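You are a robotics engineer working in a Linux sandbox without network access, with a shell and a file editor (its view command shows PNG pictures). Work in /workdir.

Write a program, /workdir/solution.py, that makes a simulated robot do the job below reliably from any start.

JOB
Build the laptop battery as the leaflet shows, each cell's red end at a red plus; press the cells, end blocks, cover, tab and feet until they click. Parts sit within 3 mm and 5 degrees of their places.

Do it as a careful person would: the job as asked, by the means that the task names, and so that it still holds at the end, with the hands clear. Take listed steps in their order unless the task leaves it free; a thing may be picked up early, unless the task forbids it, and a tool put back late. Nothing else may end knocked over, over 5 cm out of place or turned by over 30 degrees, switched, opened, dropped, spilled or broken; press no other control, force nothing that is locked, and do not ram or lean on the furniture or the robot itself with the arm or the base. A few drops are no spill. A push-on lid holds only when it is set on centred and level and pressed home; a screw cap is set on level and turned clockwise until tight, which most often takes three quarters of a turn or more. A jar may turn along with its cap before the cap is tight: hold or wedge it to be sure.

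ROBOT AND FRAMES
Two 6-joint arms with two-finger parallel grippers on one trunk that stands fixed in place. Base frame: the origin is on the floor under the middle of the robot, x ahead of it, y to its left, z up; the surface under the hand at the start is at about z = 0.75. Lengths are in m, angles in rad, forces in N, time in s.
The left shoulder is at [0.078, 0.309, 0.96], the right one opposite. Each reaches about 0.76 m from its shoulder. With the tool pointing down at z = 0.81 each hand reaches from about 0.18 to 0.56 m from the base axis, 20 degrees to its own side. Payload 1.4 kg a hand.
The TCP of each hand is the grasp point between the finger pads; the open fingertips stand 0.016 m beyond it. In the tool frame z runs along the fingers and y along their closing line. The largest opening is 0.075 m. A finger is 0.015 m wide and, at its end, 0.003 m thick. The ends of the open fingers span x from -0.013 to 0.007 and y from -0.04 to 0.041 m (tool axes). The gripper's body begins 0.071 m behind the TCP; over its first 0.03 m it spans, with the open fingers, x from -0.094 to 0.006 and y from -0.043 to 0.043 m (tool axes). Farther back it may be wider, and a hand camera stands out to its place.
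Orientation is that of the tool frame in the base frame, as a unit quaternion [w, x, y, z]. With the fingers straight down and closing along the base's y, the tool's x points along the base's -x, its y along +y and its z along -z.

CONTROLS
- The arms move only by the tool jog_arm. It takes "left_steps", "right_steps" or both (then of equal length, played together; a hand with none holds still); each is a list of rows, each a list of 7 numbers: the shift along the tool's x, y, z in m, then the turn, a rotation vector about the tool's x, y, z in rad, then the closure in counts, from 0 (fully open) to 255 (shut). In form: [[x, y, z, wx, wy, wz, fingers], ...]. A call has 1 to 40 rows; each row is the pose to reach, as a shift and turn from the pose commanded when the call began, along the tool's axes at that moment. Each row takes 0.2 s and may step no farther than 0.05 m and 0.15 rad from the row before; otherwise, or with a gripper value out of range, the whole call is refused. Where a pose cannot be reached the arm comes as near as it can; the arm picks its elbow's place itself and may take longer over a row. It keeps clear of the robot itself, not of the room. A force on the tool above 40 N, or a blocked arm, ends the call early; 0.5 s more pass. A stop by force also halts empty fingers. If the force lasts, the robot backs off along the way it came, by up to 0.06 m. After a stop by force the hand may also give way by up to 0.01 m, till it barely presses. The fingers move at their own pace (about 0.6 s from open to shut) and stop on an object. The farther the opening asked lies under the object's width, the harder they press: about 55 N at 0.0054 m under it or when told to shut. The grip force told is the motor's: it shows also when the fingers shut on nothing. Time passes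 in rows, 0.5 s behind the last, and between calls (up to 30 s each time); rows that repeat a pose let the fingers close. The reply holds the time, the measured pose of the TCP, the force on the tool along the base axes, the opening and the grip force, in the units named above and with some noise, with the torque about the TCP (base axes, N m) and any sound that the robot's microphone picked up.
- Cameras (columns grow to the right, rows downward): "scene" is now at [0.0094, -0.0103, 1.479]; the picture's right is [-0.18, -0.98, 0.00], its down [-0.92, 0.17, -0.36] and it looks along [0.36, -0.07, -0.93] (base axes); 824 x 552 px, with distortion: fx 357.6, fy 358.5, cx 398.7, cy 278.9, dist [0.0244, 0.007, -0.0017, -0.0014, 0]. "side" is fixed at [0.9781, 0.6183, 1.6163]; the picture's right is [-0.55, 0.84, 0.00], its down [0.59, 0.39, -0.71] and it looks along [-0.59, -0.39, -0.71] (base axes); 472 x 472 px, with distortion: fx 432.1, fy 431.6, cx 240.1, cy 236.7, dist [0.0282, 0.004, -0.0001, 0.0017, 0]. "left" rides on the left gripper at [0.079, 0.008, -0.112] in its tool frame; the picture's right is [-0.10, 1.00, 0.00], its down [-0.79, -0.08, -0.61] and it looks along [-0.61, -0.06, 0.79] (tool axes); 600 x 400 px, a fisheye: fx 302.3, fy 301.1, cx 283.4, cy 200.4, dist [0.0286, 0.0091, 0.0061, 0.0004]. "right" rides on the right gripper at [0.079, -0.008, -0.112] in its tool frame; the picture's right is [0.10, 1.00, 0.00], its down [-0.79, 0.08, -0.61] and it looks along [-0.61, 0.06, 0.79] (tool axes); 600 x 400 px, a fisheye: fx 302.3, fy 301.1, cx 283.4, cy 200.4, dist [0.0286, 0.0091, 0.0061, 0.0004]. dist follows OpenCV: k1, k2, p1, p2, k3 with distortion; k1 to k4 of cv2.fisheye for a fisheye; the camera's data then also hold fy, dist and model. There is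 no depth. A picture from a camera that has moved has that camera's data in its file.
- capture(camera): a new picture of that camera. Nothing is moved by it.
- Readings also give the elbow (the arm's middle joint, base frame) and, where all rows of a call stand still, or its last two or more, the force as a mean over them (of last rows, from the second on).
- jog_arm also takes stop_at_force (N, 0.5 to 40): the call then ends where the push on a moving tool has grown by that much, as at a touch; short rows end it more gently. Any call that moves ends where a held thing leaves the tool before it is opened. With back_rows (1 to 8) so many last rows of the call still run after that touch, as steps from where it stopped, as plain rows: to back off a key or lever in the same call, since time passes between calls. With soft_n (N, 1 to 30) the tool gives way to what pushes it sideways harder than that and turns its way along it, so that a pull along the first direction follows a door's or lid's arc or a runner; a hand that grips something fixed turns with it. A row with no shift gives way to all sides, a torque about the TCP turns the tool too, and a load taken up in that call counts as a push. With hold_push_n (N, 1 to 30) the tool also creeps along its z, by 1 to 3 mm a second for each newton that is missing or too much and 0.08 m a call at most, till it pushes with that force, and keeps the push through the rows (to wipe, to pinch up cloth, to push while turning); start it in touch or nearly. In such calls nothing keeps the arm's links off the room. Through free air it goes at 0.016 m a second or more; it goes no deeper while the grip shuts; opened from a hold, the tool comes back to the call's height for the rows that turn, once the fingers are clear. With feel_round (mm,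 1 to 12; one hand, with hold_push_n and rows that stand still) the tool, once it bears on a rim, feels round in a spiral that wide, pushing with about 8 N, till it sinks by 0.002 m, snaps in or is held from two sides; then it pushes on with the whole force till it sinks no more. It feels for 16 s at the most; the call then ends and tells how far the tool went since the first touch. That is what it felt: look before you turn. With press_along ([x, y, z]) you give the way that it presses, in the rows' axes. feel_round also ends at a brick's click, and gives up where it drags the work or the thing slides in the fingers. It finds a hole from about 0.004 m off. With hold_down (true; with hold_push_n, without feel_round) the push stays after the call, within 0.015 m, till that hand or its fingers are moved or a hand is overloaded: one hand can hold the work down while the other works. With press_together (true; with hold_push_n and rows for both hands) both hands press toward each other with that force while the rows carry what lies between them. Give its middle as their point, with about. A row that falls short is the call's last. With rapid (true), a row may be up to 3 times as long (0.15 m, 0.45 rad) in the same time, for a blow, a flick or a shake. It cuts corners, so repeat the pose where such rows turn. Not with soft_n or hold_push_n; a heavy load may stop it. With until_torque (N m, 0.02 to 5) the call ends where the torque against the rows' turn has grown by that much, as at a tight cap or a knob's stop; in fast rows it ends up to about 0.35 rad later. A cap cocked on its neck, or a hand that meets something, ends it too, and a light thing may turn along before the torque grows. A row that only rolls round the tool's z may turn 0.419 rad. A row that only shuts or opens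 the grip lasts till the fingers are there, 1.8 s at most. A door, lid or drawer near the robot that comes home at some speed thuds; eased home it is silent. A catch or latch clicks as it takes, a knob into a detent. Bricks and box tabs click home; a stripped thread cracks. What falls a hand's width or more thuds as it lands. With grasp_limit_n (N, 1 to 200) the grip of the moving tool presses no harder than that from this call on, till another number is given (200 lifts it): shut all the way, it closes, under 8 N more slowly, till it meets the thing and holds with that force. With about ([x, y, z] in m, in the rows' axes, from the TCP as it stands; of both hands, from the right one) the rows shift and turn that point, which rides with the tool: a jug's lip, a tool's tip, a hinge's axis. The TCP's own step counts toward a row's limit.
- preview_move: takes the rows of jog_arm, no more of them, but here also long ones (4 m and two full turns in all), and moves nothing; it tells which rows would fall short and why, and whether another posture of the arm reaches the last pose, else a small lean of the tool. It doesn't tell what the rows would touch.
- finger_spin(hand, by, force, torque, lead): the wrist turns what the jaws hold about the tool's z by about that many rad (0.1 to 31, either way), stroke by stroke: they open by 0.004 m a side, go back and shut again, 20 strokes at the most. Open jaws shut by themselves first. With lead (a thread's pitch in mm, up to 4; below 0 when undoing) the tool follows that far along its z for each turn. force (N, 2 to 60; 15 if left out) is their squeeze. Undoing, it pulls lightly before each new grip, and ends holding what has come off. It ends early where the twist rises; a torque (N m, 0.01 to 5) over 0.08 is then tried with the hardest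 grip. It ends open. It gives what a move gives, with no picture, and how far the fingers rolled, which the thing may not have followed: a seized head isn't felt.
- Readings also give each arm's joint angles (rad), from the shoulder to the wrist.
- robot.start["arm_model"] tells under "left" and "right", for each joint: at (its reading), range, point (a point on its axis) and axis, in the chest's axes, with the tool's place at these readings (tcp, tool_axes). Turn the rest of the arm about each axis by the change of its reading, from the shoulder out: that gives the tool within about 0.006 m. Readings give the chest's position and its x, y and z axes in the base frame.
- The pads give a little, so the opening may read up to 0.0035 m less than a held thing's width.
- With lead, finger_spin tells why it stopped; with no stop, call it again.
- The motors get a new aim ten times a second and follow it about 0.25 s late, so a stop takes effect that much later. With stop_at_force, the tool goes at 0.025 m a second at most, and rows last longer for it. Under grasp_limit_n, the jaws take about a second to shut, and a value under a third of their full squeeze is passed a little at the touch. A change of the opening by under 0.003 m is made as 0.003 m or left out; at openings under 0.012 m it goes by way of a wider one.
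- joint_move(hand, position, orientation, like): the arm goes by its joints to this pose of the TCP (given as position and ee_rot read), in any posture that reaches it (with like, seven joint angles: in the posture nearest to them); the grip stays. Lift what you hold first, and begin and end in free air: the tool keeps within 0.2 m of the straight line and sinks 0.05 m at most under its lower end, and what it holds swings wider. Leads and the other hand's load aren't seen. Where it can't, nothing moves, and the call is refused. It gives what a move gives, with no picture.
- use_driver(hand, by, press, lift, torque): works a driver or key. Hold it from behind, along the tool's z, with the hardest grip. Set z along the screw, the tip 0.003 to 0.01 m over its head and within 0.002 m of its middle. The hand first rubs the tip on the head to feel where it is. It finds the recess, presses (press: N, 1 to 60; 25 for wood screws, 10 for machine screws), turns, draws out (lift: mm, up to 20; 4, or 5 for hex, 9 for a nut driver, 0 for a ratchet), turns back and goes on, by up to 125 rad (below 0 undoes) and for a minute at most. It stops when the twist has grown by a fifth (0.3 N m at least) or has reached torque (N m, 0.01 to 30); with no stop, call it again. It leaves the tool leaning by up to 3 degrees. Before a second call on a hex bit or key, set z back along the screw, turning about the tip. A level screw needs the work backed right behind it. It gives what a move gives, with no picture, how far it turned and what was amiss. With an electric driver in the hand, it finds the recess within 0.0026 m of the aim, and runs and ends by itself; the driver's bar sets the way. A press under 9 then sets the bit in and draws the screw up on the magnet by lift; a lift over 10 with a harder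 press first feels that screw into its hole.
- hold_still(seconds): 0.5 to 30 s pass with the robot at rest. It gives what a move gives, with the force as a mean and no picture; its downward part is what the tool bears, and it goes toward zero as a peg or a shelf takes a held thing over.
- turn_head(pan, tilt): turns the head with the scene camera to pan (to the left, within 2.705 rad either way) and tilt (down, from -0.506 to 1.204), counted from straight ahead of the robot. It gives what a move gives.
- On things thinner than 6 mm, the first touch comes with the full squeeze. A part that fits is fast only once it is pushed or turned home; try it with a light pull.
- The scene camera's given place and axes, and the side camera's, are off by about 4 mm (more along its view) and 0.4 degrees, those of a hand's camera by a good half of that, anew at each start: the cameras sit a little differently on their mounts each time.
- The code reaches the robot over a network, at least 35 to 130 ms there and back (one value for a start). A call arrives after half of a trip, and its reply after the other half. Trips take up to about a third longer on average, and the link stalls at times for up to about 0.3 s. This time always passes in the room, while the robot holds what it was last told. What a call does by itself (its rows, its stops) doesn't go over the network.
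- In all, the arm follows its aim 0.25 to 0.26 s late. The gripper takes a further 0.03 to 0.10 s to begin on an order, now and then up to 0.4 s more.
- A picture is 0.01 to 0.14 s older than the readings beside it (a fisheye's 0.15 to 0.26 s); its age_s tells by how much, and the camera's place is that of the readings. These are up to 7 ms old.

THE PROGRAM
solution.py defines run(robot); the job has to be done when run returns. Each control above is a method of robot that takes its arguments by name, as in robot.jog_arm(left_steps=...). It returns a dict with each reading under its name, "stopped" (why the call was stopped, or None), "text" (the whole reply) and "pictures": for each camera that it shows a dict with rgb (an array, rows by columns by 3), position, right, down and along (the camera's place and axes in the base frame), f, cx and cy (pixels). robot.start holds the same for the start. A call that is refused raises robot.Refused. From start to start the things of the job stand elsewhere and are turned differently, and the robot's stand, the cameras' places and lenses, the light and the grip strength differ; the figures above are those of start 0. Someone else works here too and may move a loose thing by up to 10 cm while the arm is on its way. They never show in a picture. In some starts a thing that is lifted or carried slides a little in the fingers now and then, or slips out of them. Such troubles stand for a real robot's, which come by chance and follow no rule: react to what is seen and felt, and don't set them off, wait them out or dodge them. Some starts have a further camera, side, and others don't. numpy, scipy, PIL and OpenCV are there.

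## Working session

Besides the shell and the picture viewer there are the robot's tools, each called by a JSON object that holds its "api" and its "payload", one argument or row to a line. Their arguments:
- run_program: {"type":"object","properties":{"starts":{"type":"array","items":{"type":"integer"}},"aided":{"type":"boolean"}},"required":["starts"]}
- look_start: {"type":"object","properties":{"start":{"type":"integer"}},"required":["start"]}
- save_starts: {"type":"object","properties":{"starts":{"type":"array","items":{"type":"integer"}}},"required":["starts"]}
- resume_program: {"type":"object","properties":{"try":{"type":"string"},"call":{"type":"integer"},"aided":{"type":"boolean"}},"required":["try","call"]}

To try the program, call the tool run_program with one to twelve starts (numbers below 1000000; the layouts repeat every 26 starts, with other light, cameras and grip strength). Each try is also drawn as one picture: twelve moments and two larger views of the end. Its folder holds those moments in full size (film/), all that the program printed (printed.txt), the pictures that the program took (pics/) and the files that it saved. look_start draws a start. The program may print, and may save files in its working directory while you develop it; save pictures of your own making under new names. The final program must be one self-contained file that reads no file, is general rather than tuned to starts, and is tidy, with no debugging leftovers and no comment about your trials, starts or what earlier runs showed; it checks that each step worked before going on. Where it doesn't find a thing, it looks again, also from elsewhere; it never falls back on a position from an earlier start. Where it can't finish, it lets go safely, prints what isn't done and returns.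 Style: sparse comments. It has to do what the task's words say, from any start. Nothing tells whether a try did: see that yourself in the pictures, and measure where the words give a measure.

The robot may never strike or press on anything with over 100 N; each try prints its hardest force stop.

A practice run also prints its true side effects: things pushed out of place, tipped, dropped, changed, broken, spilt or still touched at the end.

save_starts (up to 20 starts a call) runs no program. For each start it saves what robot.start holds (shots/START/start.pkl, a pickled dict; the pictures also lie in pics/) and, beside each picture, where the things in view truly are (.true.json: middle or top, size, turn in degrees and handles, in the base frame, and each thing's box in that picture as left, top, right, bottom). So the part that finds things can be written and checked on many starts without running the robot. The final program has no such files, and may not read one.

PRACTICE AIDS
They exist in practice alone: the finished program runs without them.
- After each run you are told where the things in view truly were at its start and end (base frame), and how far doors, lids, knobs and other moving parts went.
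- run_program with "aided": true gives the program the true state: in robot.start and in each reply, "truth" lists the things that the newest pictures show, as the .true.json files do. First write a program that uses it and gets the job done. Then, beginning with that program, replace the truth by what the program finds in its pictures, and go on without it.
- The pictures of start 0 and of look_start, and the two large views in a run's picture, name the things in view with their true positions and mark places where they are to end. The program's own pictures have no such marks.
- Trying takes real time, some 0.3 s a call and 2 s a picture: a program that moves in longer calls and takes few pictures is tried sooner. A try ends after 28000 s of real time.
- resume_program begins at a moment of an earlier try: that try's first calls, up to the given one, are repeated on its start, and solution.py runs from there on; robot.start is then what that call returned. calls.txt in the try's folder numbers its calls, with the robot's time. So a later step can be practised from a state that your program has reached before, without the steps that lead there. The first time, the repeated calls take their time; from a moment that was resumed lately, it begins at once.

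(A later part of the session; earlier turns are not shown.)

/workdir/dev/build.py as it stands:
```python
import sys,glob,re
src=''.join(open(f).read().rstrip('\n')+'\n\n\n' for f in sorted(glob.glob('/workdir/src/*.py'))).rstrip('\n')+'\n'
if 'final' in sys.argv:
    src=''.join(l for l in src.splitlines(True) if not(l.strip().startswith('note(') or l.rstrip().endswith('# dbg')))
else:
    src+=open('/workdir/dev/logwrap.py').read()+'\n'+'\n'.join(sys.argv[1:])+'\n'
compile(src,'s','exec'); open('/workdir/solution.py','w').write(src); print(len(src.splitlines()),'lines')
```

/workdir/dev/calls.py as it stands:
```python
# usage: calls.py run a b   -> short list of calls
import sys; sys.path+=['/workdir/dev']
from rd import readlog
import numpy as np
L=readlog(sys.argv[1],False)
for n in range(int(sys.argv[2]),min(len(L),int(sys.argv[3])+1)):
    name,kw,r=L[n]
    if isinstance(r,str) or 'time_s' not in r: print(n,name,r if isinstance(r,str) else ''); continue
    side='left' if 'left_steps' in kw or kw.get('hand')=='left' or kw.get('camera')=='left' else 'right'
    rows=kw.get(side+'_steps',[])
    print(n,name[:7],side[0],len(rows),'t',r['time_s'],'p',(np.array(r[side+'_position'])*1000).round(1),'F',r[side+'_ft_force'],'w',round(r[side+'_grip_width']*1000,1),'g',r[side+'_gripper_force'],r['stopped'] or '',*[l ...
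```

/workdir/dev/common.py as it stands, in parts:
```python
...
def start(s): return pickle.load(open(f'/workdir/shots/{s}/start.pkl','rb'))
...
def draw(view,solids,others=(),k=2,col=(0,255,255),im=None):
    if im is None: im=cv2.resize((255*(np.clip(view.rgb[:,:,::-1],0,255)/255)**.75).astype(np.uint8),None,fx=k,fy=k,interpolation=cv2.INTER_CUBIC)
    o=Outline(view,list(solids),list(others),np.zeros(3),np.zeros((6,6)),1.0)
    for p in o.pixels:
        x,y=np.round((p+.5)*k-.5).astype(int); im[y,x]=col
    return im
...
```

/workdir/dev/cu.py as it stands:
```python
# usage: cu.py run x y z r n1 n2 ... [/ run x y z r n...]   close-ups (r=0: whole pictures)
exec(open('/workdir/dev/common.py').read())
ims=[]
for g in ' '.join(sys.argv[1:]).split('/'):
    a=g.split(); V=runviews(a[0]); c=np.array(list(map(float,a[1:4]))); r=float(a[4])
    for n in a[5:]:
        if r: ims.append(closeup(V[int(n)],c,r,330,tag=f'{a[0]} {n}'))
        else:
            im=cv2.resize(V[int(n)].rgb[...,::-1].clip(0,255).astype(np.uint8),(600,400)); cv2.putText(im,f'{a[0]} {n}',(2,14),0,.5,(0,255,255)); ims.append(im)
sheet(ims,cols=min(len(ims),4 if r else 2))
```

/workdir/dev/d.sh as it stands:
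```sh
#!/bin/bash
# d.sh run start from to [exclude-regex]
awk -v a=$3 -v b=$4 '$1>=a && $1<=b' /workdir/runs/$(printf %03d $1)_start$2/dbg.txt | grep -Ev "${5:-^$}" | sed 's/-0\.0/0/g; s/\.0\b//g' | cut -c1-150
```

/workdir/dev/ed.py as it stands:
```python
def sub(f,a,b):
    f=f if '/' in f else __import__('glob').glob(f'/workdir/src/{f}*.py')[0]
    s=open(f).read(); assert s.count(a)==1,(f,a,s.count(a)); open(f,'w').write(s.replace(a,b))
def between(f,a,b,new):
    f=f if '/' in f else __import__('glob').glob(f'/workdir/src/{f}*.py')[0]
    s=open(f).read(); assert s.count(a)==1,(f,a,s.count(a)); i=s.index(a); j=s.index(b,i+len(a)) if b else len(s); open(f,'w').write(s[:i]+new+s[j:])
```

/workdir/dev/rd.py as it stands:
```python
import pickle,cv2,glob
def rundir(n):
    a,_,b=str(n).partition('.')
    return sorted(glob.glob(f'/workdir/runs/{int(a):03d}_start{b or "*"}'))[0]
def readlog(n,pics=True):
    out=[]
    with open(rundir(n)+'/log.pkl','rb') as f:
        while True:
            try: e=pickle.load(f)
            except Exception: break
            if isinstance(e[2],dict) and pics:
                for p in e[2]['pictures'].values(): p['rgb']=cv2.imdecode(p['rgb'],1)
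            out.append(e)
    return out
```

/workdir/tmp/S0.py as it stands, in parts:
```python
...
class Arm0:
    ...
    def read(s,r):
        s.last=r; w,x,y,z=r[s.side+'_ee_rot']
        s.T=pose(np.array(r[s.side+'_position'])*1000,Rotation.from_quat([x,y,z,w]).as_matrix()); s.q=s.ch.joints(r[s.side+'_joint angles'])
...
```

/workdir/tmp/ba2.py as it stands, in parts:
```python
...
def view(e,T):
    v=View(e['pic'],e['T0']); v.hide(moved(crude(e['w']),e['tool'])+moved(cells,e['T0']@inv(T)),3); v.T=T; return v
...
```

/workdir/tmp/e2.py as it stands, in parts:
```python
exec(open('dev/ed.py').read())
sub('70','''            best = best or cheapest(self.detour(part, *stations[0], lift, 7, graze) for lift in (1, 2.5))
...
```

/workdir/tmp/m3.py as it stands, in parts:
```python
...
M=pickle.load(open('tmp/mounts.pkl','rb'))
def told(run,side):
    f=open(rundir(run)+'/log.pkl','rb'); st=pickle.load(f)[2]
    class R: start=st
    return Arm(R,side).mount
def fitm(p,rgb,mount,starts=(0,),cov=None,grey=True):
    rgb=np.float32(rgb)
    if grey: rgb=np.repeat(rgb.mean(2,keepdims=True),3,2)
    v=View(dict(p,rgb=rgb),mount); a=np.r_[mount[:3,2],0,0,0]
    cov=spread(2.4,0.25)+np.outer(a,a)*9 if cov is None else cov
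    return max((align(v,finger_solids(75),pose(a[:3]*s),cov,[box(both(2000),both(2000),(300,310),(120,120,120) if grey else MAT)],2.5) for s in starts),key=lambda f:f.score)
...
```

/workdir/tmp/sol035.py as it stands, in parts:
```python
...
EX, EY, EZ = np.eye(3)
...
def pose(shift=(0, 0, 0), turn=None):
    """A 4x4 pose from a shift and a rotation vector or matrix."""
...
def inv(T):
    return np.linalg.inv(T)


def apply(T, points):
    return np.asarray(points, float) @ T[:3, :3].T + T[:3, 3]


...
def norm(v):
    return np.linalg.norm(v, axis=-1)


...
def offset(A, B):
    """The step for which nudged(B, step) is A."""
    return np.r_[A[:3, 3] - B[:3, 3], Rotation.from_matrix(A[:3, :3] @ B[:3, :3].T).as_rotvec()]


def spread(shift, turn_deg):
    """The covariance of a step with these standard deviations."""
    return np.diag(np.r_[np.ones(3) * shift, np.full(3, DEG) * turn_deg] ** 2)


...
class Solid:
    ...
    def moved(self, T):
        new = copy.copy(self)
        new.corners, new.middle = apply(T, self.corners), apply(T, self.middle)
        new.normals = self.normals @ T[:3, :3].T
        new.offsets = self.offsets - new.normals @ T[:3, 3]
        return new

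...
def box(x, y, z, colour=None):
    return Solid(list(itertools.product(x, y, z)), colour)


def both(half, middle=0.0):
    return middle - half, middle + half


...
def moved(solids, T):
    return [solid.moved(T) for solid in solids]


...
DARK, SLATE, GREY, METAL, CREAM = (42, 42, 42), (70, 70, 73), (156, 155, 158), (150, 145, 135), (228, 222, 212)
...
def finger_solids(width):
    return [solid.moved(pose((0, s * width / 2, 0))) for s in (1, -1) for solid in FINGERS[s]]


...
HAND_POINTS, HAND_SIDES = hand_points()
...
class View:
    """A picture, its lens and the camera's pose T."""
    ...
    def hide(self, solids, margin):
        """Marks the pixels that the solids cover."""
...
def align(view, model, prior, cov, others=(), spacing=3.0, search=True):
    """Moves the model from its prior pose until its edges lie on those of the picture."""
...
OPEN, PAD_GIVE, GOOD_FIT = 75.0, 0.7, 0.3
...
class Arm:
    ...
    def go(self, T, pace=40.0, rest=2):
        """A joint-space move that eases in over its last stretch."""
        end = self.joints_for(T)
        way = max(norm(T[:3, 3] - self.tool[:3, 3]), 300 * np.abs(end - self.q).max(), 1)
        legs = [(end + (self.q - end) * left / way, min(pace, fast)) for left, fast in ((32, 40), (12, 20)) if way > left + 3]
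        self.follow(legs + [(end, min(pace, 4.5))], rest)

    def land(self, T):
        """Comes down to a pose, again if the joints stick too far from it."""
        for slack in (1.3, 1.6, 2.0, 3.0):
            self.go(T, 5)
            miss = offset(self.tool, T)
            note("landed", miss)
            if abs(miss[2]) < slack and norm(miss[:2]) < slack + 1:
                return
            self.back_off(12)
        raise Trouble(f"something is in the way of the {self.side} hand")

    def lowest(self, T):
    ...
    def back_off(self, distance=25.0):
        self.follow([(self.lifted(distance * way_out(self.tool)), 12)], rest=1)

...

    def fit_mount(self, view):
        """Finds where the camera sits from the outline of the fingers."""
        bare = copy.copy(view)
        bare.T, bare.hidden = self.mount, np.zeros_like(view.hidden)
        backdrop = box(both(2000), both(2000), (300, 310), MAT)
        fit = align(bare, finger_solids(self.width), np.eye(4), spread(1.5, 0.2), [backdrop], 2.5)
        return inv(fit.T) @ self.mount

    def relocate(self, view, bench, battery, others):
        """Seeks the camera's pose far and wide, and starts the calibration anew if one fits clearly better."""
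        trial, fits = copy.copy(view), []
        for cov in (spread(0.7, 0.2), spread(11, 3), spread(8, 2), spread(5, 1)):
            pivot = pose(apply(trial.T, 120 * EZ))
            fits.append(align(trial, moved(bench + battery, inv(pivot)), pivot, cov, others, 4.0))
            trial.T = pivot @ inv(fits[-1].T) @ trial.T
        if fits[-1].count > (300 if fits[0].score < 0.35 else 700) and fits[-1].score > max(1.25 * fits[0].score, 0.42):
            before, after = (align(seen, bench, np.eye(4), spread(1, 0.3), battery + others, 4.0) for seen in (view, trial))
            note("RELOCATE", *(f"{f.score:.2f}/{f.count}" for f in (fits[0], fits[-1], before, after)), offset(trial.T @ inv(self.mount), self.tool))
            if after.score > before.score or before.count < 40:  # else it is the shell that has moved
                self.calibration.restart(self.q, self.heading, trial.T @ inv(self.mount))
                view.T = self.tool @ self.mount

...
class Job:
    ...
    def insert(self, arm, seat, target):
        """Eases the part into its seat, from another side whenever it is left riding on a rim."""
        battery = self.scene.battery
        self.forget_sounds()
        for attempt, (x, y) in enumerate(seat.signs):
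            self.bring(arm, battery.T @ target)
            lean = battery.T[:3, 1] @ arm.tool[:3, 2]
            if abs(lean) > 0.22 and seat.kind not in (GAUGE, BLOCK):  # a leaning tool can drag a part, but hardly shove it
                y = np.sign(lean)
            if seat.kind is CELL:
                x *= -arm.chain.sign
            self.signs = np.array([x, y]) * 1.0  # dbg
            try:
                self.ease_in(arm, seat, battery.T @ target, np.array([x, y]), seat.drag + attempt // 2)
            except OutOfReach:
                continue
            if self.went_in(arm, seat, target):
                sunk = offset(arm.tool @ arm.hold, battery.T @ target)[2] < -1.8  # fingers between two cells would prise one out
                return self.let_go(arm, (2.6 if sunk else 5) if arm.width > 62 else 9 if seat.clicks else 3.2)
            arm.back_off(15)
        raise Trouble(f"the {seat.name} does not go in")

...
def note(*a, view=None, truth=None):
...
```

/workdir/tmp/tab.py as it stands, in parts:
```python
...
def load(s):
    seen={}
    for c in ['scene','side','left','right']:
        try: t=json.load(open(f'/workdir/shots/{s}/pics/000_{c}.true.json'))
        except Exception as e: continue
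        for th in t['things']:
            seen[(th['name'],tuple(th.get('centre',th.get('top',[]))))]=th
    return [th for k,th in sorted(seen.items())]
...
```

```bash
cd /workdir && cat > tmp/m4.py <<'E'
exec(open('/workdir/tmp/m3.py').read().split('E={}')[0])
E={}; REF={}; S=np.arange(-10,11,2); C=spread(1.5,.2)
for (run,side),(P,mean,W) in M.items():
    D=np.array([cv2.imdecode(p['rgb'],1) for p in P]); m=told(run,side)
    ref=fitm(P[0],mean,m,np.arange(-10,11),C); REF[run,side]=(m,ref.T,ref.score)
    c={'start':fitm(P[0],D[0],m,S,C),'mean2':fitm(P[0],D[:2].mean(0),m,S,C),'max2':fitm(P[0],D[:2].max(0),m,S,C),'mean4':fitm(P[0],D.mean(0),m,S,C)}
    for k,f in c.items(): E.setdefault(k,[]).append(np.r_[apply(f.T,15*EZ)-apply(ref.T,15*EZ),f.score])
for k,v in E.items():
    v=np.array(v); print(k,np.percentile(norm(v[:,:3]),[50,75,90,97,100]),'mean',v.mean(0),'minscore',v[:,3].min().round(2))
pickle.dump(REF,open('tmp/mref.pkl','wb'))
P,mean,W=M['35.58','right']; m,T,s=REF['35.58','right']; v=View(dict(P[0],rgb=np.float32(mean)),m); im=draw(v,moved(finger_solids(75),T),k=4)[560:1300,340:1900]; cv2.imwrite('tmp/o1.png',im)
E
time python3 tmp/m4.py
```

```text
start [0.16 0.28 0.48 0.95 2.29] mean [ 0.02 -0.01  0.08  0.53] minscore 0.41
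mean2 [0.12 0.24 0.44 0.54 1.42] mean [ 0.04 -0.01  0.03  0.57] minscore 0.49
max2 [0.17 0.26 0.45 0.92 1.96] mean [ 0.03 -0.01  0.12  0.59] minscore 0.52
mean4 [0.11 0.21 0.32 0.58 1.39] mean [ 0.04 -0.01 -0.    0.6 ] minscore 0.54
real	3m7.670s
user	6m11.755s
sys	0m0.325s
```

View /workdir/tmp/o1.png

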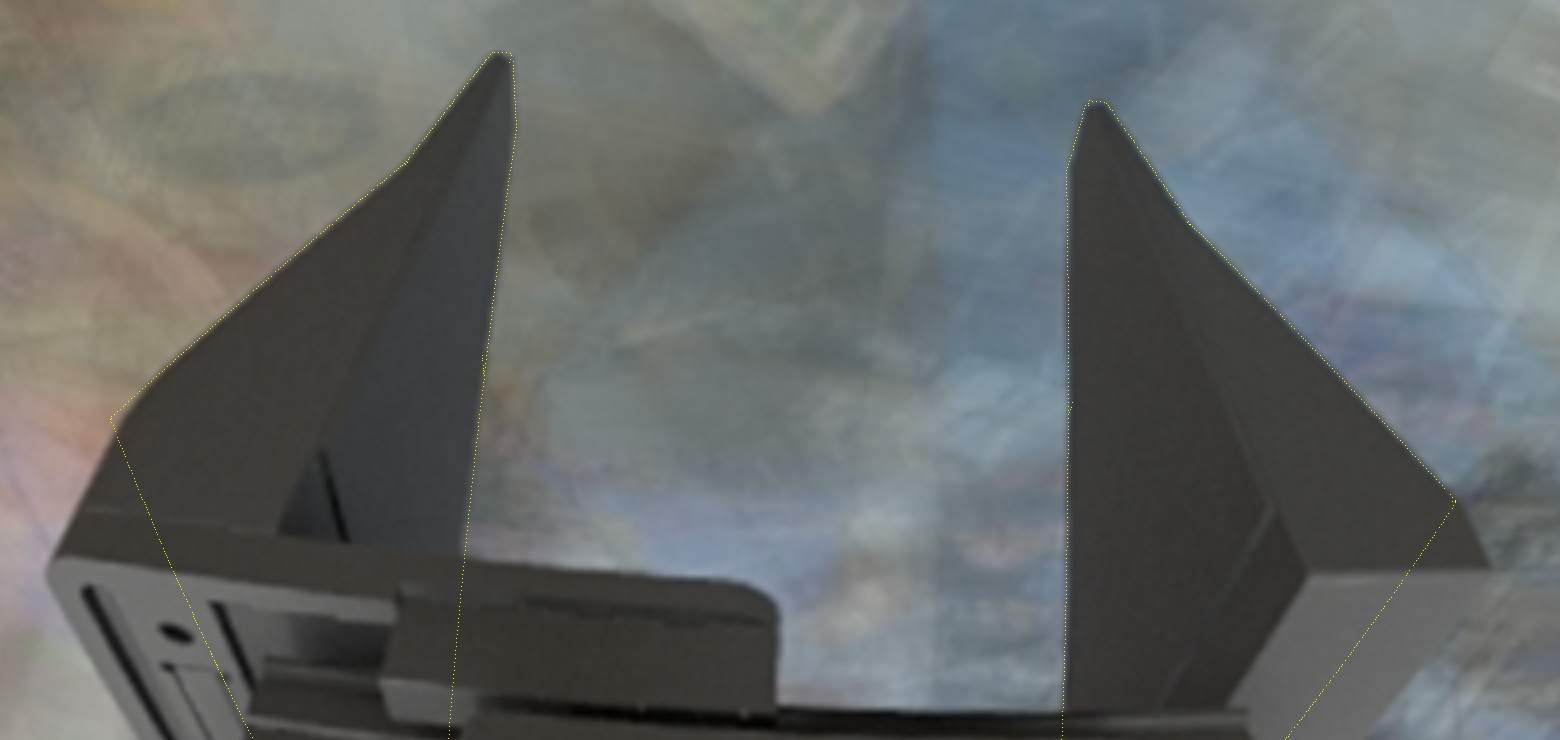

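```bash
cd /workdir && cat > tmp/m5.py <<'E'
exec(open('/workdir/tmp/m3.py').read().split('E={}')[0])
def fitm(p,rgb,mount,starts):
    v=View(dict(p,rgb=np.float32(rgb)@np.full((3,3),1/3,np.float32)),mount); v.hide([box((-94,7),both(65),(-68,-53))],8)
    back=[box(both(2000),both(2000),(300,310),GREY)]
    f=max((align(v,finger_solids(75),pose(mount[:3,2]*s),spread(2,.2),back,2.5) for s in starts),key=lambda f:f.score)
    return align(v,finger_solids(75),f.T,spread(2,.1),back,2.0,False)
E={}; REF={}; S=(-8,-4,0,4,8)
for (run,side),(P,mean,W) in M.items():
    D=np.array([cv2.imdecode(p['rgb'],1) for p in P]); m=told(run,side)
    ref=fitm(P[0],mean,m,S); REF[run,side]=(m,ref.T,ref.score)
    c={'start':fitm(P[0],D[0],m,S),'mean2':fitm(P[0],D[:2].mean(0),m,S),'mean2s':fitm(P[0],D[:2].mean(0),m,[0]),'mean4':fitm(P[0],D.mean(0),m,S)}
    for k,f in c.items(): E.setdefault(k,[]).append(np.r_[apply(f.T,15*EZ)-apply(ref.T,15*EZ),f.score])
for k,v in E.items():
    v=np.array(v); print(k,np.percentile(norm(v[:,:3]),[50,75,90,97,100]),'mean',v.mean(0),'minscore',v[:,3].min().round(2))
O=pickle.load(open('tmp/mref.pkl','rb')); d=np.array([apply(REF[k][1],15*EZ)-apply(O[k][1],15*EZ) for k in O]); print(d.mean(0),d.std(0),np.abs(d).max(0))
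print('start widths',np.percentile([v[2][0] for v in M.values()],[0,50,100]))
E
time python3 tmp/m5.py
```

```text
start [0.13 0.22 0.3  0.37 0.58] mean [ 0.04 -0.01  0.02  0.76] minscore 0.52
mean2 [0.11 0.16 0.24 0.33 0.37] mean [ 0.05 -0.01  0.02  0.82] minscore 0.66
mean2s [0.11 0.17 0.24 0.31 0.37] mean [ 0.05 -0.01  0.02  0.82] minscore 0.66
mean4 [0.09 0.14 0.2  0.28 0.38] mean [ 0.04 -0.01 -0.01  0.85] minscore 0.76
[ 0.01 -0.02 -0.11] [0.15 0.06 0.57] [0.37 0.26 1.33]
start widths [74.9 75.  75.2]
real	0m48.318s
user	1m35.146s
sys	0m0.246s
```

```bash
cd /workdir && cat > tmp/e3.py <<'E'
exec(open('dev/ed.py').read())
between('60','    def fit_mount(self, view):','    def relocate(','''    def fit_mount(self, view):
        """Finds where the camera sits from the outline of the open fingers; blending two pictures evens out what lies behind."""
        blend = View(self.robot.start["pictures"][self.side], self.mount)
        blend.rgb = (blend.rgb + view.rgb) @ np.full((3, 3), 1 / 6, np.float32)
        blend.hide([box((-94, 7), both(65), (-68, -53))], 8)
        fingers, backdrop = finger_solids(OPEN), [box(both(2000), both(2000), (300, 310), GREY)]
        fits = [align(blend, fingers, pose(depth * self.mount[:3, 2]), spread(2, 0.2), backdrop, 2.5) for depth in (-5, 0, 5)]
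        fit = align(blend, fingers, max(fits, key=lambda fit: fit.score).T, spread(2, 0.1), backdrop, 2.0, search=False)
        note("mount", fit.score, fit.T)
        return inv(fit.T) @ self.mount

''')
sub('60','''        for slack in (1.3, 1.6, 2.0, 3.0):
            self.go(T, 5)''','''        trim = self.trim.copy()
        for slack in (1.3, 1.6, 2.0, 3.0):
            self.go(T, 5)''')
sub('60','''            self.back_off(12)
        raise Trouble''','''            self.back_off(12)
        self.trim = trim
        raise Trouble''')
E
python3 tmp/e3.py; grep -n "search=\|search)" src/*.py; dev/d.sh 35 77 205 262 "look|found|measure|refine|shell"; dev/d.sh 35 92 288 330 "look|found|measure|refine|shell"
```

```text
src/50_vision.py:158:def align(view, model, prior, cov, others=(), spacing=3.0, search=True):
src/60_arm.py:305:        fit = align(blend, fingers, max(fits, key=lambda fit: fit.score).T, spread(2, 0.1), backdrop, 2.0, search=False)
205 in seat [-0.3 1 6.3 0 1.1 0] 
207 touch [-2.1 -1.6 -2.8 -0.2 0.3 0.1] [-0.6 -19.6 43.8 180 8 -90] 
208 press 14 [-1.4 -0.9 -5.6 -0.5 0.4 0.3] ['heard: snap'] 
209 ===== cell 6 
211 plan right 0.93 True take [-181.7 -101.2 27.6 -179.7 -14 90] leave [68.4 -16.5 38 180 -8 -90] 
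217 landed [0.2 0 -2.3 0.1 -0.1 0] 
219 landed [0.5 -2.6 -2.3 -0.1 -0.1 0] 
221 landed [1.3 2.5 -1.1 0 -0.3 -0.4] 
222 width 64.00 65.00 10.00 
223 hold 0.51/143 [0.2 0.3 -0.1 0.1 -0.2 -0.2] 64.00 
228 hold 0.65/144 [0.1 0 -0.1 -0.1 -0.2 0] 64.00 
228 hold 0.65/147 [0.9 0.1 -1.3 0 -0.4 0] 64.00 
230 read [0.7 0.2 0 0.1 0 -0.2] 
231 hold 0.45/143 [0 0 -0.2 0 -0.2 -0.1] 64.00 
231 hold 0.48/149 [1.5 0.2 -2.4 0.1 -0.5 -0.1] 64.00 
231 eased in [-1 1] [0.4 0.2 0.4 0.2 -0.1 -0.2] [] [69.1 -17.6 19.4 0.2 -0.1 -0.3] TRUE [69.9 -18 19] y0 t4
236 in seat [-0.1 0.7 7.3 0 -1.3 -0.8] 
238 touch [0.8 -1.2 -0.5 0.1 -0.2 0.2] [69.2 -18 44.9 -180 4 -90] 
239 press 14 [0.4 -1.3 -5 -0.3 -0.2 0.6] ['heard: pop', 'heard: snap'] 
244 touch [0.1 -1.8 -0.4 0.1 -0.1 0.5] [0.2 -18 41 -180 4 -90] 
245 press 14 [0.3 0.8 -2 -0.2 -0.1 0.2] [] 
246 press 20 [-0.1 0.7 -0.1 -0.1 -0.2 0] [] 
247 press 26 [0.4 1.4 -0.2 -0.1 -0.1 -0.2] [] 
248 press 31 [0.2 1.2 0 -0.1 -0.2 0.1] [] 
249 press 36 [-0.2 1.4 0.2 -0.1 -0.2 0.2] [] 
254 touch [1.4 -0.8 1.1 0 -0.2 0] [114.2 2.3 37 180 10 -58.6] 
255 press 14 [-0.4 0.4 -0.7 -0.1 0.1 0] ['heard: snap'] 
256 ===== board 
258 plan right 1.46 True take [81.9 81.3 17.9 -172.5 3.8 3.1] leave [-47.1 -0.3 34.2 180 4 0] 
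262 landed [-2.3 -0.3 1.4 -0.1 0 0.4] 
288 width 64.00 65.00 10.00 
289 hold 0.64/163 [-0.3 0.5 0.3 -0.1 0.1 0.2] 64.00 
293 hold 0.59/113 [0 0 0.2 0 0 0] 64.00 
293 hold 0.60/114 [-0.3 0 0.8 0 0 0] 64.00 
295 read [0.7 0.7 -0.9 -0.1 0 -0.1] 
296 hold 0.50/163 [-0.1 0 -0.2 0 -0.1 0] 64.00 
296 hold 0.52/166 [1.1 0.1 -1.9 0 -0.2 0] 64.00 
296 eased in [-1 1] [0.4 0.3 -0.3 -0.1 -0.1 -0.1] [] [68.9 -17.6 18.7 11.9 -0.1 -0.1] TRUE [70.6 -17.8 19] y0 t26
301 in seat [-0.3 0.6 6.5 0 -0.2 -0.2] 
303 touch [2 -0.9 -2.8 -0.2 -0.4 0.3] [68.9 -18 44.1 -180 4 -90] 
304 press 14 [-0.3 -0.8 -6.6 -0.3 0 0.2] ['heard: pop', 'heard: snap'] 
309 touch [0.6 0.3 0.1 0 -0.3 0.2] [-0.1 -18.9 41 -180 6 -90] 
310 press 14 [1.3 -0.1 -4.6 -0.3 -0.4 0] [] 
311 press 20 [1.4 0.2 -0.6 0 -0.2 0.1] [] 
312 press 26 [1.4 0.2 0.1 -0.2 -0.3 0] [] 
313 press 31 [1.2 0.3 0.1 -0.2 -0.3 -0.3] [] 
314 press 36 [1 0.8 -0.3 0.1 -0.2 0] [] 
319 touch [0.9 -0.6 -1.9 -0.4 0 -0.4] [114 2.4 37 180 10 -63.1] 
320 press 14 [0.1 0.3 0.2 0 0 -0.3] [] 
321 press 20 [0.1 0.1 -0.9 -0.1 0.1 0] ['heard: snap'] 
322 ===== board 
324 plan right 0.51 True take [257.8 -155.7 18.9 -178.8 19.9 -4] leave [-27.1 -0.3 34.9 180 20 0] 
328 landed [-1 -0.8 -0.6 -0.3 0.1 0] 
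329 width 7.40 9.00 16.00 
330 hold 0.50/307 [-0.1 -0.1 0.1 0.1 -0.2 0.3] 7.40 
```

```bash
cd /workdir && cat > tmp/g1.py <<'E'
import glob,re,sys
for f in sorted(glob.glob(f'runs/{sys.argv[1]}_*/dbg.txt')):
    w=0;e=None
    for l in open(f):
        a=l.split()
        if a[1]=='=====': seat=' '.join(a[2:])
        if a[1]=='plan': arm=a[2][0]
        if a[1]=='width': w=float(a[2])
        if a[1]=='eased' and w>62: e=(a[0],re.findall(r'\[(.*?)\]',l)[1])
        if a[1]=='in' and e:
            if float(e[1].split()[2])<-1.2: print(f[5:16],seat,arm,e,l.strip())
            e=None
E
python3 tmp/g1.py 035; dev/d.sh 35 67 0 400 "look|found|refine|shell|hold|landed|press|touch|read" | grep -B7 -A2 TROUBLE; dev/d.sh 35 74 0 400 "look|found|refine|shell|hold|landed|read" | grep -B9 -A2 TROUBLE
```

```text
035_start55 cell 3 l ('146', '-0.4 -0.3 -1.6 0.1 -0.2 0.5') 151 in seat [-0.4 0.8 6.1 -0.0 0.5 0.1]
137 width 64.10 65.00 10.00 
145 eased in [1 1] [-0.3 0.7 -0.4 -0.2 -0.1 0.1] [] [-0.9 18 18.6 5.8 -0.1 0.1] TRUE [-0.3 16.5 19] y-1 t8
150 in seat [-0.4 1 6 0 0.3 0.4] 
154 ===== cell 3 
156 measure cell 0.90 True [-279 -97.8 9 0 0 1.1] TRUE [-277.4 -99.1 9] y0 t2
156 plan left 0.59 True take [-278.6 -102.2 28.1 179.5 28 -90] leave [68.4 11.2 37.7 -180 34 -90] 
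160 width 64.10 65.00 10.00 
164 TROUBLE the left arm stopped short: stopped in row 1 (left hand): the held thing left the tool; the commanded pose is now the measured one 
171 head view 0.53 
176 measure cell 0.91 True [-278.2 -77 9 0 0 2.6] TRUE [-277.8 -78.5 9] y2 t77
176 plan left 0.59 True take [-278.2 -81.2 28.2 179.3 28 -88.6] leave [68.4 11.2 37.7 180 34 -90] 
180 width 64.10 65.00 10.00 
184 TROUBLE the left arm stopped short: stopped in row 1 (left hand): the held thing left the tool; the commanded pose is now the measured one 
193 head view 0.54 
198 measure cell 0.91 True [-280.9 -75.4 9 0 0 1.3] TRUE [-280.5 -76.9 9] y0 t36
198 plan left 0.59 True take [-281 -80 28.1 179.5 28 -89.9] leave [68.3 11.2 37.7 180 34 -90] 
202 width 64.10 65.00 10.00 
210 eased in [1 1] [0.1 1.4 -0.2 -0.2 -0.4 0.4] [] [68.4 18.6 18.8 5.8 -0.3 0.4] TRUE [68.6 17 19] y0 t28
215 TROUBLE the cell 3 is not seated 
219 in seat [-0.3 0.8 6.4 0 -0.2 0.2] 
223 ===== cell 4 
--
270 ===== cell 6 
272 measure cell 0.81 True [-181.5 -97.7 9 0 0 -179] TRUE [-181.8 -98.6 9] y-180 t2
272 plan left 2.46 True take [-179.4 -95.3 21.6 167.5 16.4 -3.1] leave [65.9 -18.4 32.1 173.8 15.9 178.3] 
277 width 16.90 18.00 10.00 
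285 eased in [1 1] [-2.7 -0.2 1.4 -0.5 -4.4 0] [] [65.3 -17.4 20.4 5.5 -4.3 -0.1] TRUE [68 -16.7 18] y0 t9
292 eased in [-1 -1] [-3.2 -0.2 0.4 0.5 2 0] [] [64.9 -17.7 19.5 6.5 2 -0.2] TRUE [69.9 -17.1 18] y0 t8
297 in seat [0.3 1.4 5.8 0 5.9 0.5] 
297 TROUBLE the cell 6 is not seated 
301 in seat [0.1 1.1 6 0 6 0.4] 
303 measure cell 0.88 True [69.4 -16.5 15.4 -30.2 0.2 -2.9] TRUE [69.9 -17.1 18] y0 t8
170 eased in [-1 1] [-1.2 0 0 0.1 1.4 0.2] [] [68.1 17.6 19 0 1.4 0.1] TRUE [69.8 17.6 19] y0 t172
175 in seat [-0.3 1 5.8 0 0.5 0.2] 
177 touch [-1.1 0.4 0.3 0.2 0.2 0.3] [69.6 13.8 43.1 -180 12 -90] 
178 press 14 [0.8 -1.1 -6.6 -0.6 -0.2 0.1] ['heard: snap'] 
179 ===== cell 4 
184 measure cell 0.76 True [-278.3 19.7 9 0 0 0.2] TRUE [-277.7 19.3 9] y0 t2
184 plan left 0.76 True take [-278.4 13.9 27.9 179 32 -89.7] leave [-68.4 -23.8 37.5 180 38 -90] 
188 width 64.00 65.00 10.00 
196 eased in [1 1] [-0.9 0.8 0.6 0 -0.3 0.2] [] [-69.6 -16.3 19.6 6 -0.3 0.1] TRUE [-69.4 -17.6 19] y-1 t5
201 TROUBLE the cell 4 is not seated 
205 in seat [-0.1 1.9 6.5 0 -0.4 -0.2] 
207 touch [-1.8 0.4 -2.6 0 -0.1 0.5] [-69.7 -29.8 40.7 180 34 -90] 
208 press 14 [-1.1 -0.6 -8.6 -0.6 -0.2 0.5] ['heard: snap'] 
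209 ===== cell 5 
211 measure cell 0.79 True [-278.1 -38.8 9 0 0 -179.6] TRUE [-278.5 -39.6 9] y-180 t2
211 plan left 3.77 False take [-277.8 -40.6 20.8 -174 0.5 0.2] leave [-278.4 -97.8 21.1 180 0 180] 
216 width 17.00 18.00 16.00 
220 TROUBLE the left arm stopped short: stopped in row 14 (left hand): the held thing left the tool; the commanded pose is now the measured one 
230 head view 0.50 
235 measure cell 0.63 True [-182.1 -97.9 9 0 0 179.5] TRUE [-182.3 -97.2 9] y-180 t2
```

```bash
cd /workdir && dev/d.sh 35 74 211 236 "look|shell"; python3 dev/calls.py 35.74 215 222;  python3 dev/calls.py 35.67 159 165; python3 dev/cu.py 35.74 -278 -60 9 70 214 217 / 35.67 -278 -98 9 60 161 181
```

```text
211 measure cell 0.79 True [-278.1 -38.8 9 0 0 -179.6] TRUE [-278.5 -39.6 9] y-180 t2
211 refine cell 0.74/169 True [-277.9 -39.4 8.8 0 -0.5 -179.8] TRUE [-278.5 -39.6 9] y-180 t2
211 plan left 3.77 False take [-277.8 -40.6 20.8 -174 0.5 0.2] leave [-278.4 -97.8 21.1 180 0 180] 
214 refine cell 0.54/209 True [-277.6 -39.3 8.7 0 0 179.6] TRUE [-278.5 -39.6 9] y-180 t2
215 landed [1.7 -0.8 -0.9 -0.3 -0.2 -0.4] 
216 width 17.00 18.00 16.00 
217 hold 0.40/128 [-0.4 -0.3 -0.3 0 0.8 -0.1] 17.00 
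220 TROUBLE the left arm stopped short: stopped in row 14 (left hand): the held thing left the tool; the commanded pose is now the measured one 
230 head view 0.50 
230 found cover [-0.3 -98.6 6.6 0 0 0.2] TRUE [0 -97.7 8] y0 t0
230 found cell [-181.7 -98.2 9 0 0 178] TRUE [-182.3 -97.2 9] y-180 t2
230 found cell [-271.5 -100 9 0 0 114.2] TRUE [-270.8 -101.1 11] y113 t34
230 found foot [372.2 -147.3 -4.5 0 0 115] TRUE [371.5 -148.2 -5] y-67 t0
230 found tab [177 -156.3 0.4 16.8 17.6 -45] TRUE [176.1 -154.9 1] y-46 t25
230 found foot [371.9 -76.1 -4.5 0 0 -12] TRUE [371.4 -77.4 -5] y170 t0
230 found cutout [238.9 -125.1 9 0 0 -100.4] TRUE [238.2 -124.8 9] y82 t0
230 found board [-21.5 70.6 0.3 139.8 0.5 179.5] TRUE [-20.6 71.1 0] y0 t36
235 measure cell 0.63 True [-182.1 -97.9 9 0 0 179.5] TRUE [-182.3 -97.2 9] y-180 t2
235 refine cell 0.60/187 True [-181.9 -97.5 9 0 0.7 179.4] TRUE [-182.3 -97.2 9] y-180 t2
235 plan left 4.08 False take [-181 -98.9 21.7 173.9 -7.3 -179.8] leave [-183.4 -97.8 21.8 180 -8 0] 
215 jog_arm l 8 t 427.0 p [542.2 163.4 777.4] F [-1.3, -0.2, 2.4] w 33.6 g 0.1 
216 jog_arm l 2 t 428.4 p [541.6 163.2 776. ] F [0.1, 0.6, 2.2] w 17.0 g 38.2 
217 capture 
218 jog_arm l 4 t 430.0 p [538.8 162.7 801. ] F [0.4, 1.2, -3.4] w 17.0 g 37.5 
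219 jog_arm l 1 t 430.8 p [537.9 162.3 810.5] F [0.7, 1.7, -4.1] w 17.0 g 37.5 
220 jog_arm l 32 t 434.8 p [472.5 176.  815.9] F [1.8, 0.2, -0.1] w 0.0 g 28.8 stopped in row 14 (left hand): the held thing left the tool; the commanded pose is now the measured one
221 jog_arm l 2 t 435.8 p [466.6 177.9 831.5] F [-0.7, 0.3, -3.2] w 0.0 g 28.9 
222 joint_m l 0 t 436.6 p [466.6 178.4 831.6] F [-0.8, 0.2, -0.6] w 0.0 g 28.8 
159 jog_arm l 10 t 301.8 p [366.  360.8 788.6] F [0.8, 1.4, 3.1] w 74.9 g 0.0 
160 jog_arm l 2 t 303.1 p [366.5 360.9 788.4] F [0.3, 1.9, 4.8] w 64.1 g 36.1 
161 capture 
162 jog_arm l 5 t 305.1 p [364.3 359.7 813.9] F [-0.9, 1.9, -4.0] w 64.1 g 36.4 
163 jog_arm l 1 t 305.9 p [365.2 359.7 827.5] F [-1.3, 2.0, -4.9] w 64.8 g 0.7 
164 jog_arm l 17 t 307.3 p [373.1 357.3 833.6] F [0.2, 0.4, -0.4] w 15.1 g 0.0 stopped in row 1 (left hand): the held thing left the tool; the commanded pose is now the measured one
165 jog_arm l 2 t 308.3 p [372.8 357.5 858.3] F [0.2, -0.1, -3.6] w 0.0 g 35.4 
```

View /workdir/tmp/o1.png

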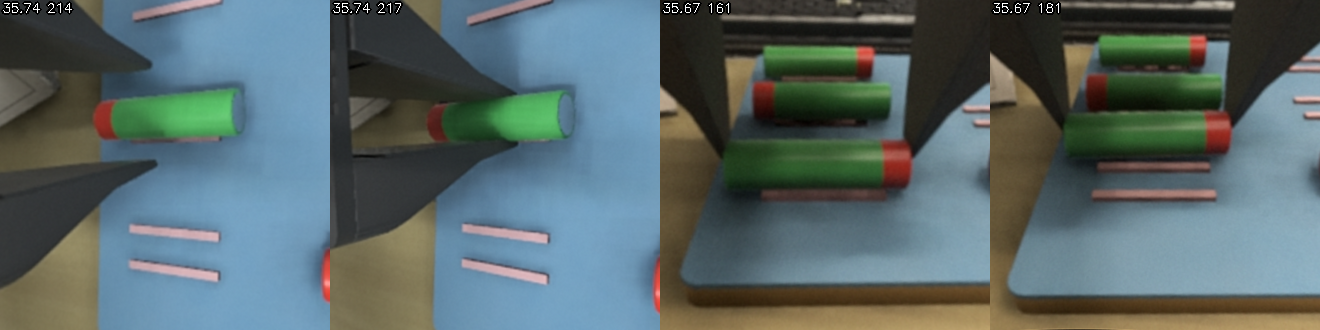

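```bash
cd /workdir && cat > tmp/e4.py <<'E'
exec(open('dev/ed.py').read())
sub('90','''                sunk = offset(arm.tool @ arm.hold, battery.T @ target)[2] < -1.8  # fingers between two cells would prise one out
''','''                sunk = apply(arm.tool, HAND_POINTS)[:, 2].min() < 21  # a finger between two parts would prise one out
                note("tips", apply(arm.tool, HAND_POINTS)[:, 2].min())
''')
E
python3 tmp/e4.py; grep -h "force stops\|40 N" runs/035_start5[23]/printed.txt | head; grep -B3 -A3 "TROUBLE" runs/035_start61/dbg.txt | cut -c1-150; for s in 52 53; do python3 dev/calls.py 35.$s 0 500 | grep -i "stopped" | cut -c1-200; done
```

```text
409 plan right 5.24 False take [91.0 68.0 17.8 -178.6 25.6 -91.9] leave [180.0 -20.6 21.6 -180.0 44.6 -90.0] 
412 look r 0.94/40 0.74/500 [0.7 0.2 0.8 0.1 0.0 0.0] 
412 refine foot 0.36/63 False [92.5 73.7 1.4 30.3 1.5 176.9] TRUE [93.0 73.0 1.0] y-3 t30
412 TROUBLE the foot is not under the fingers 
415 look r 0.74/271 0.74/429 [0.4 -0.3 -0.8 -0.1 -0.1 -0.1] 
415 shell 0.74/335 0.74/599 [-0.4 0.4 0.3 -0.2 -0.1 -0.2] 
418 head view 0.72 
100 jog_arm l 9 t 193.7 p [489.8  30.5 796.3] F [-0.6, 0.4, 2.8] w 26.3 g 0.0 stopped in row 6 (left hand): the force on the tool passed its limit at 40 N (the readings are from after the stop); the c
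102 jog_arm l 9 t 197.0 p [494.9  69.1 799.2] F [0.8, 0.9, 2.4] w 25.9 g 0.0 stopped in row 6 (left hand): the force on the tool passed its limit at 40 N (the readings are from after the stop); the co
```

```bash
cd /workdir && dev/d.sh 35 52 85 116 "look|shell|hold|refine"; dev/d.sh 35 53 87 118 "look|shell|hold|refine"; grep -h "press.*snap" runs/035_*/dbg.txt | awk '{c[$3]++} END{for(k in c) print k,c[k]}'; grep -h "press 36" runs/035_*/dbg.txt | grep -vc snap
```

```text
91 read [-0.4 0.3 -0.1 0 -0.3 0.4] 
92 eased in [1 1] [-0.6 0.3 0.1 0 -0.5 0.6] [] [-69.6 18.1 19.1 6 -0.5 0.5] TRUE [-69.8 16.8 19] y-1 t8
97 in seat [-0.4 0.5 6.2 0 -0.3 0.5] 
99 touch [-1.8 0 -1.4 0 0.2 0.1] [-69.5 12.1 43.2 -180 16 -90] 
102 ===== cell 2 
105 measure cell 0.83 True [-182.5 -39.4 9 0 0 0.2] TRUE [-182.4 -40.1 9] y0 t2
105 plan left 0.42 True take [-182.6 -42.8 28.3 179.4 20 -90.2] leave [-0.5 12.4 38 -180 26 -90.1] 
108 landed [-2.2 1.2 1.8 0.2 -0.1 0.3] 
110 landed [0.8 0.7 1.6 0.3 -0.3 0.2] 
111 width 64.00 65.00 10.00 
93 read [-0.7 0.2 -0.6 -0.3 0 0.2] 
94 eased in [1 1] [-0.7 0.1 -0.5 -0.5 -0.1 0.4] [] [-69.4 18.1 18.4 -0.5 -0.1 0.4] TRUE [-69 18.4 19] y-1 t2
99 in seat [-0.3 0.9 5.8 0 0.3 0.8] 
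101 touch [-0.3 0.8 0.4 0.1 -0.1 -0.1] [-68.9 15.8 43.2 180 8 -90] 
104 ===== cell 2 
106 measure cell 0.89 True [-279.2 -97.1 9 0 0 0.9] TRUE [-279.1 -95.3 9] y0 t2
106 plan left 0.35 True take [-278.6 -99.9 28.2 179.6 16 -90] leave [0.1 13.4 38 180 22 -90] 
109 landed [-0.1 0.8 0.4 0.2 -0.2 0.5] 
110 width 64.00 65.00 10.00 
117 read [-0.4 0.5 -0.5 -0.2 -0.4 0.4] 
118 eased in [1 1] [-0.4 0.5 -0.4 -0.2 0 0.2] [] [-0.5 18.3 18.6 5.8 0 0.2] TRUE [-1 18.1 19] y-1 t4
14 124
20 8
2
```

```bash
cd /workdir && python3 dev/build.py
```

```text
2095 lines
```

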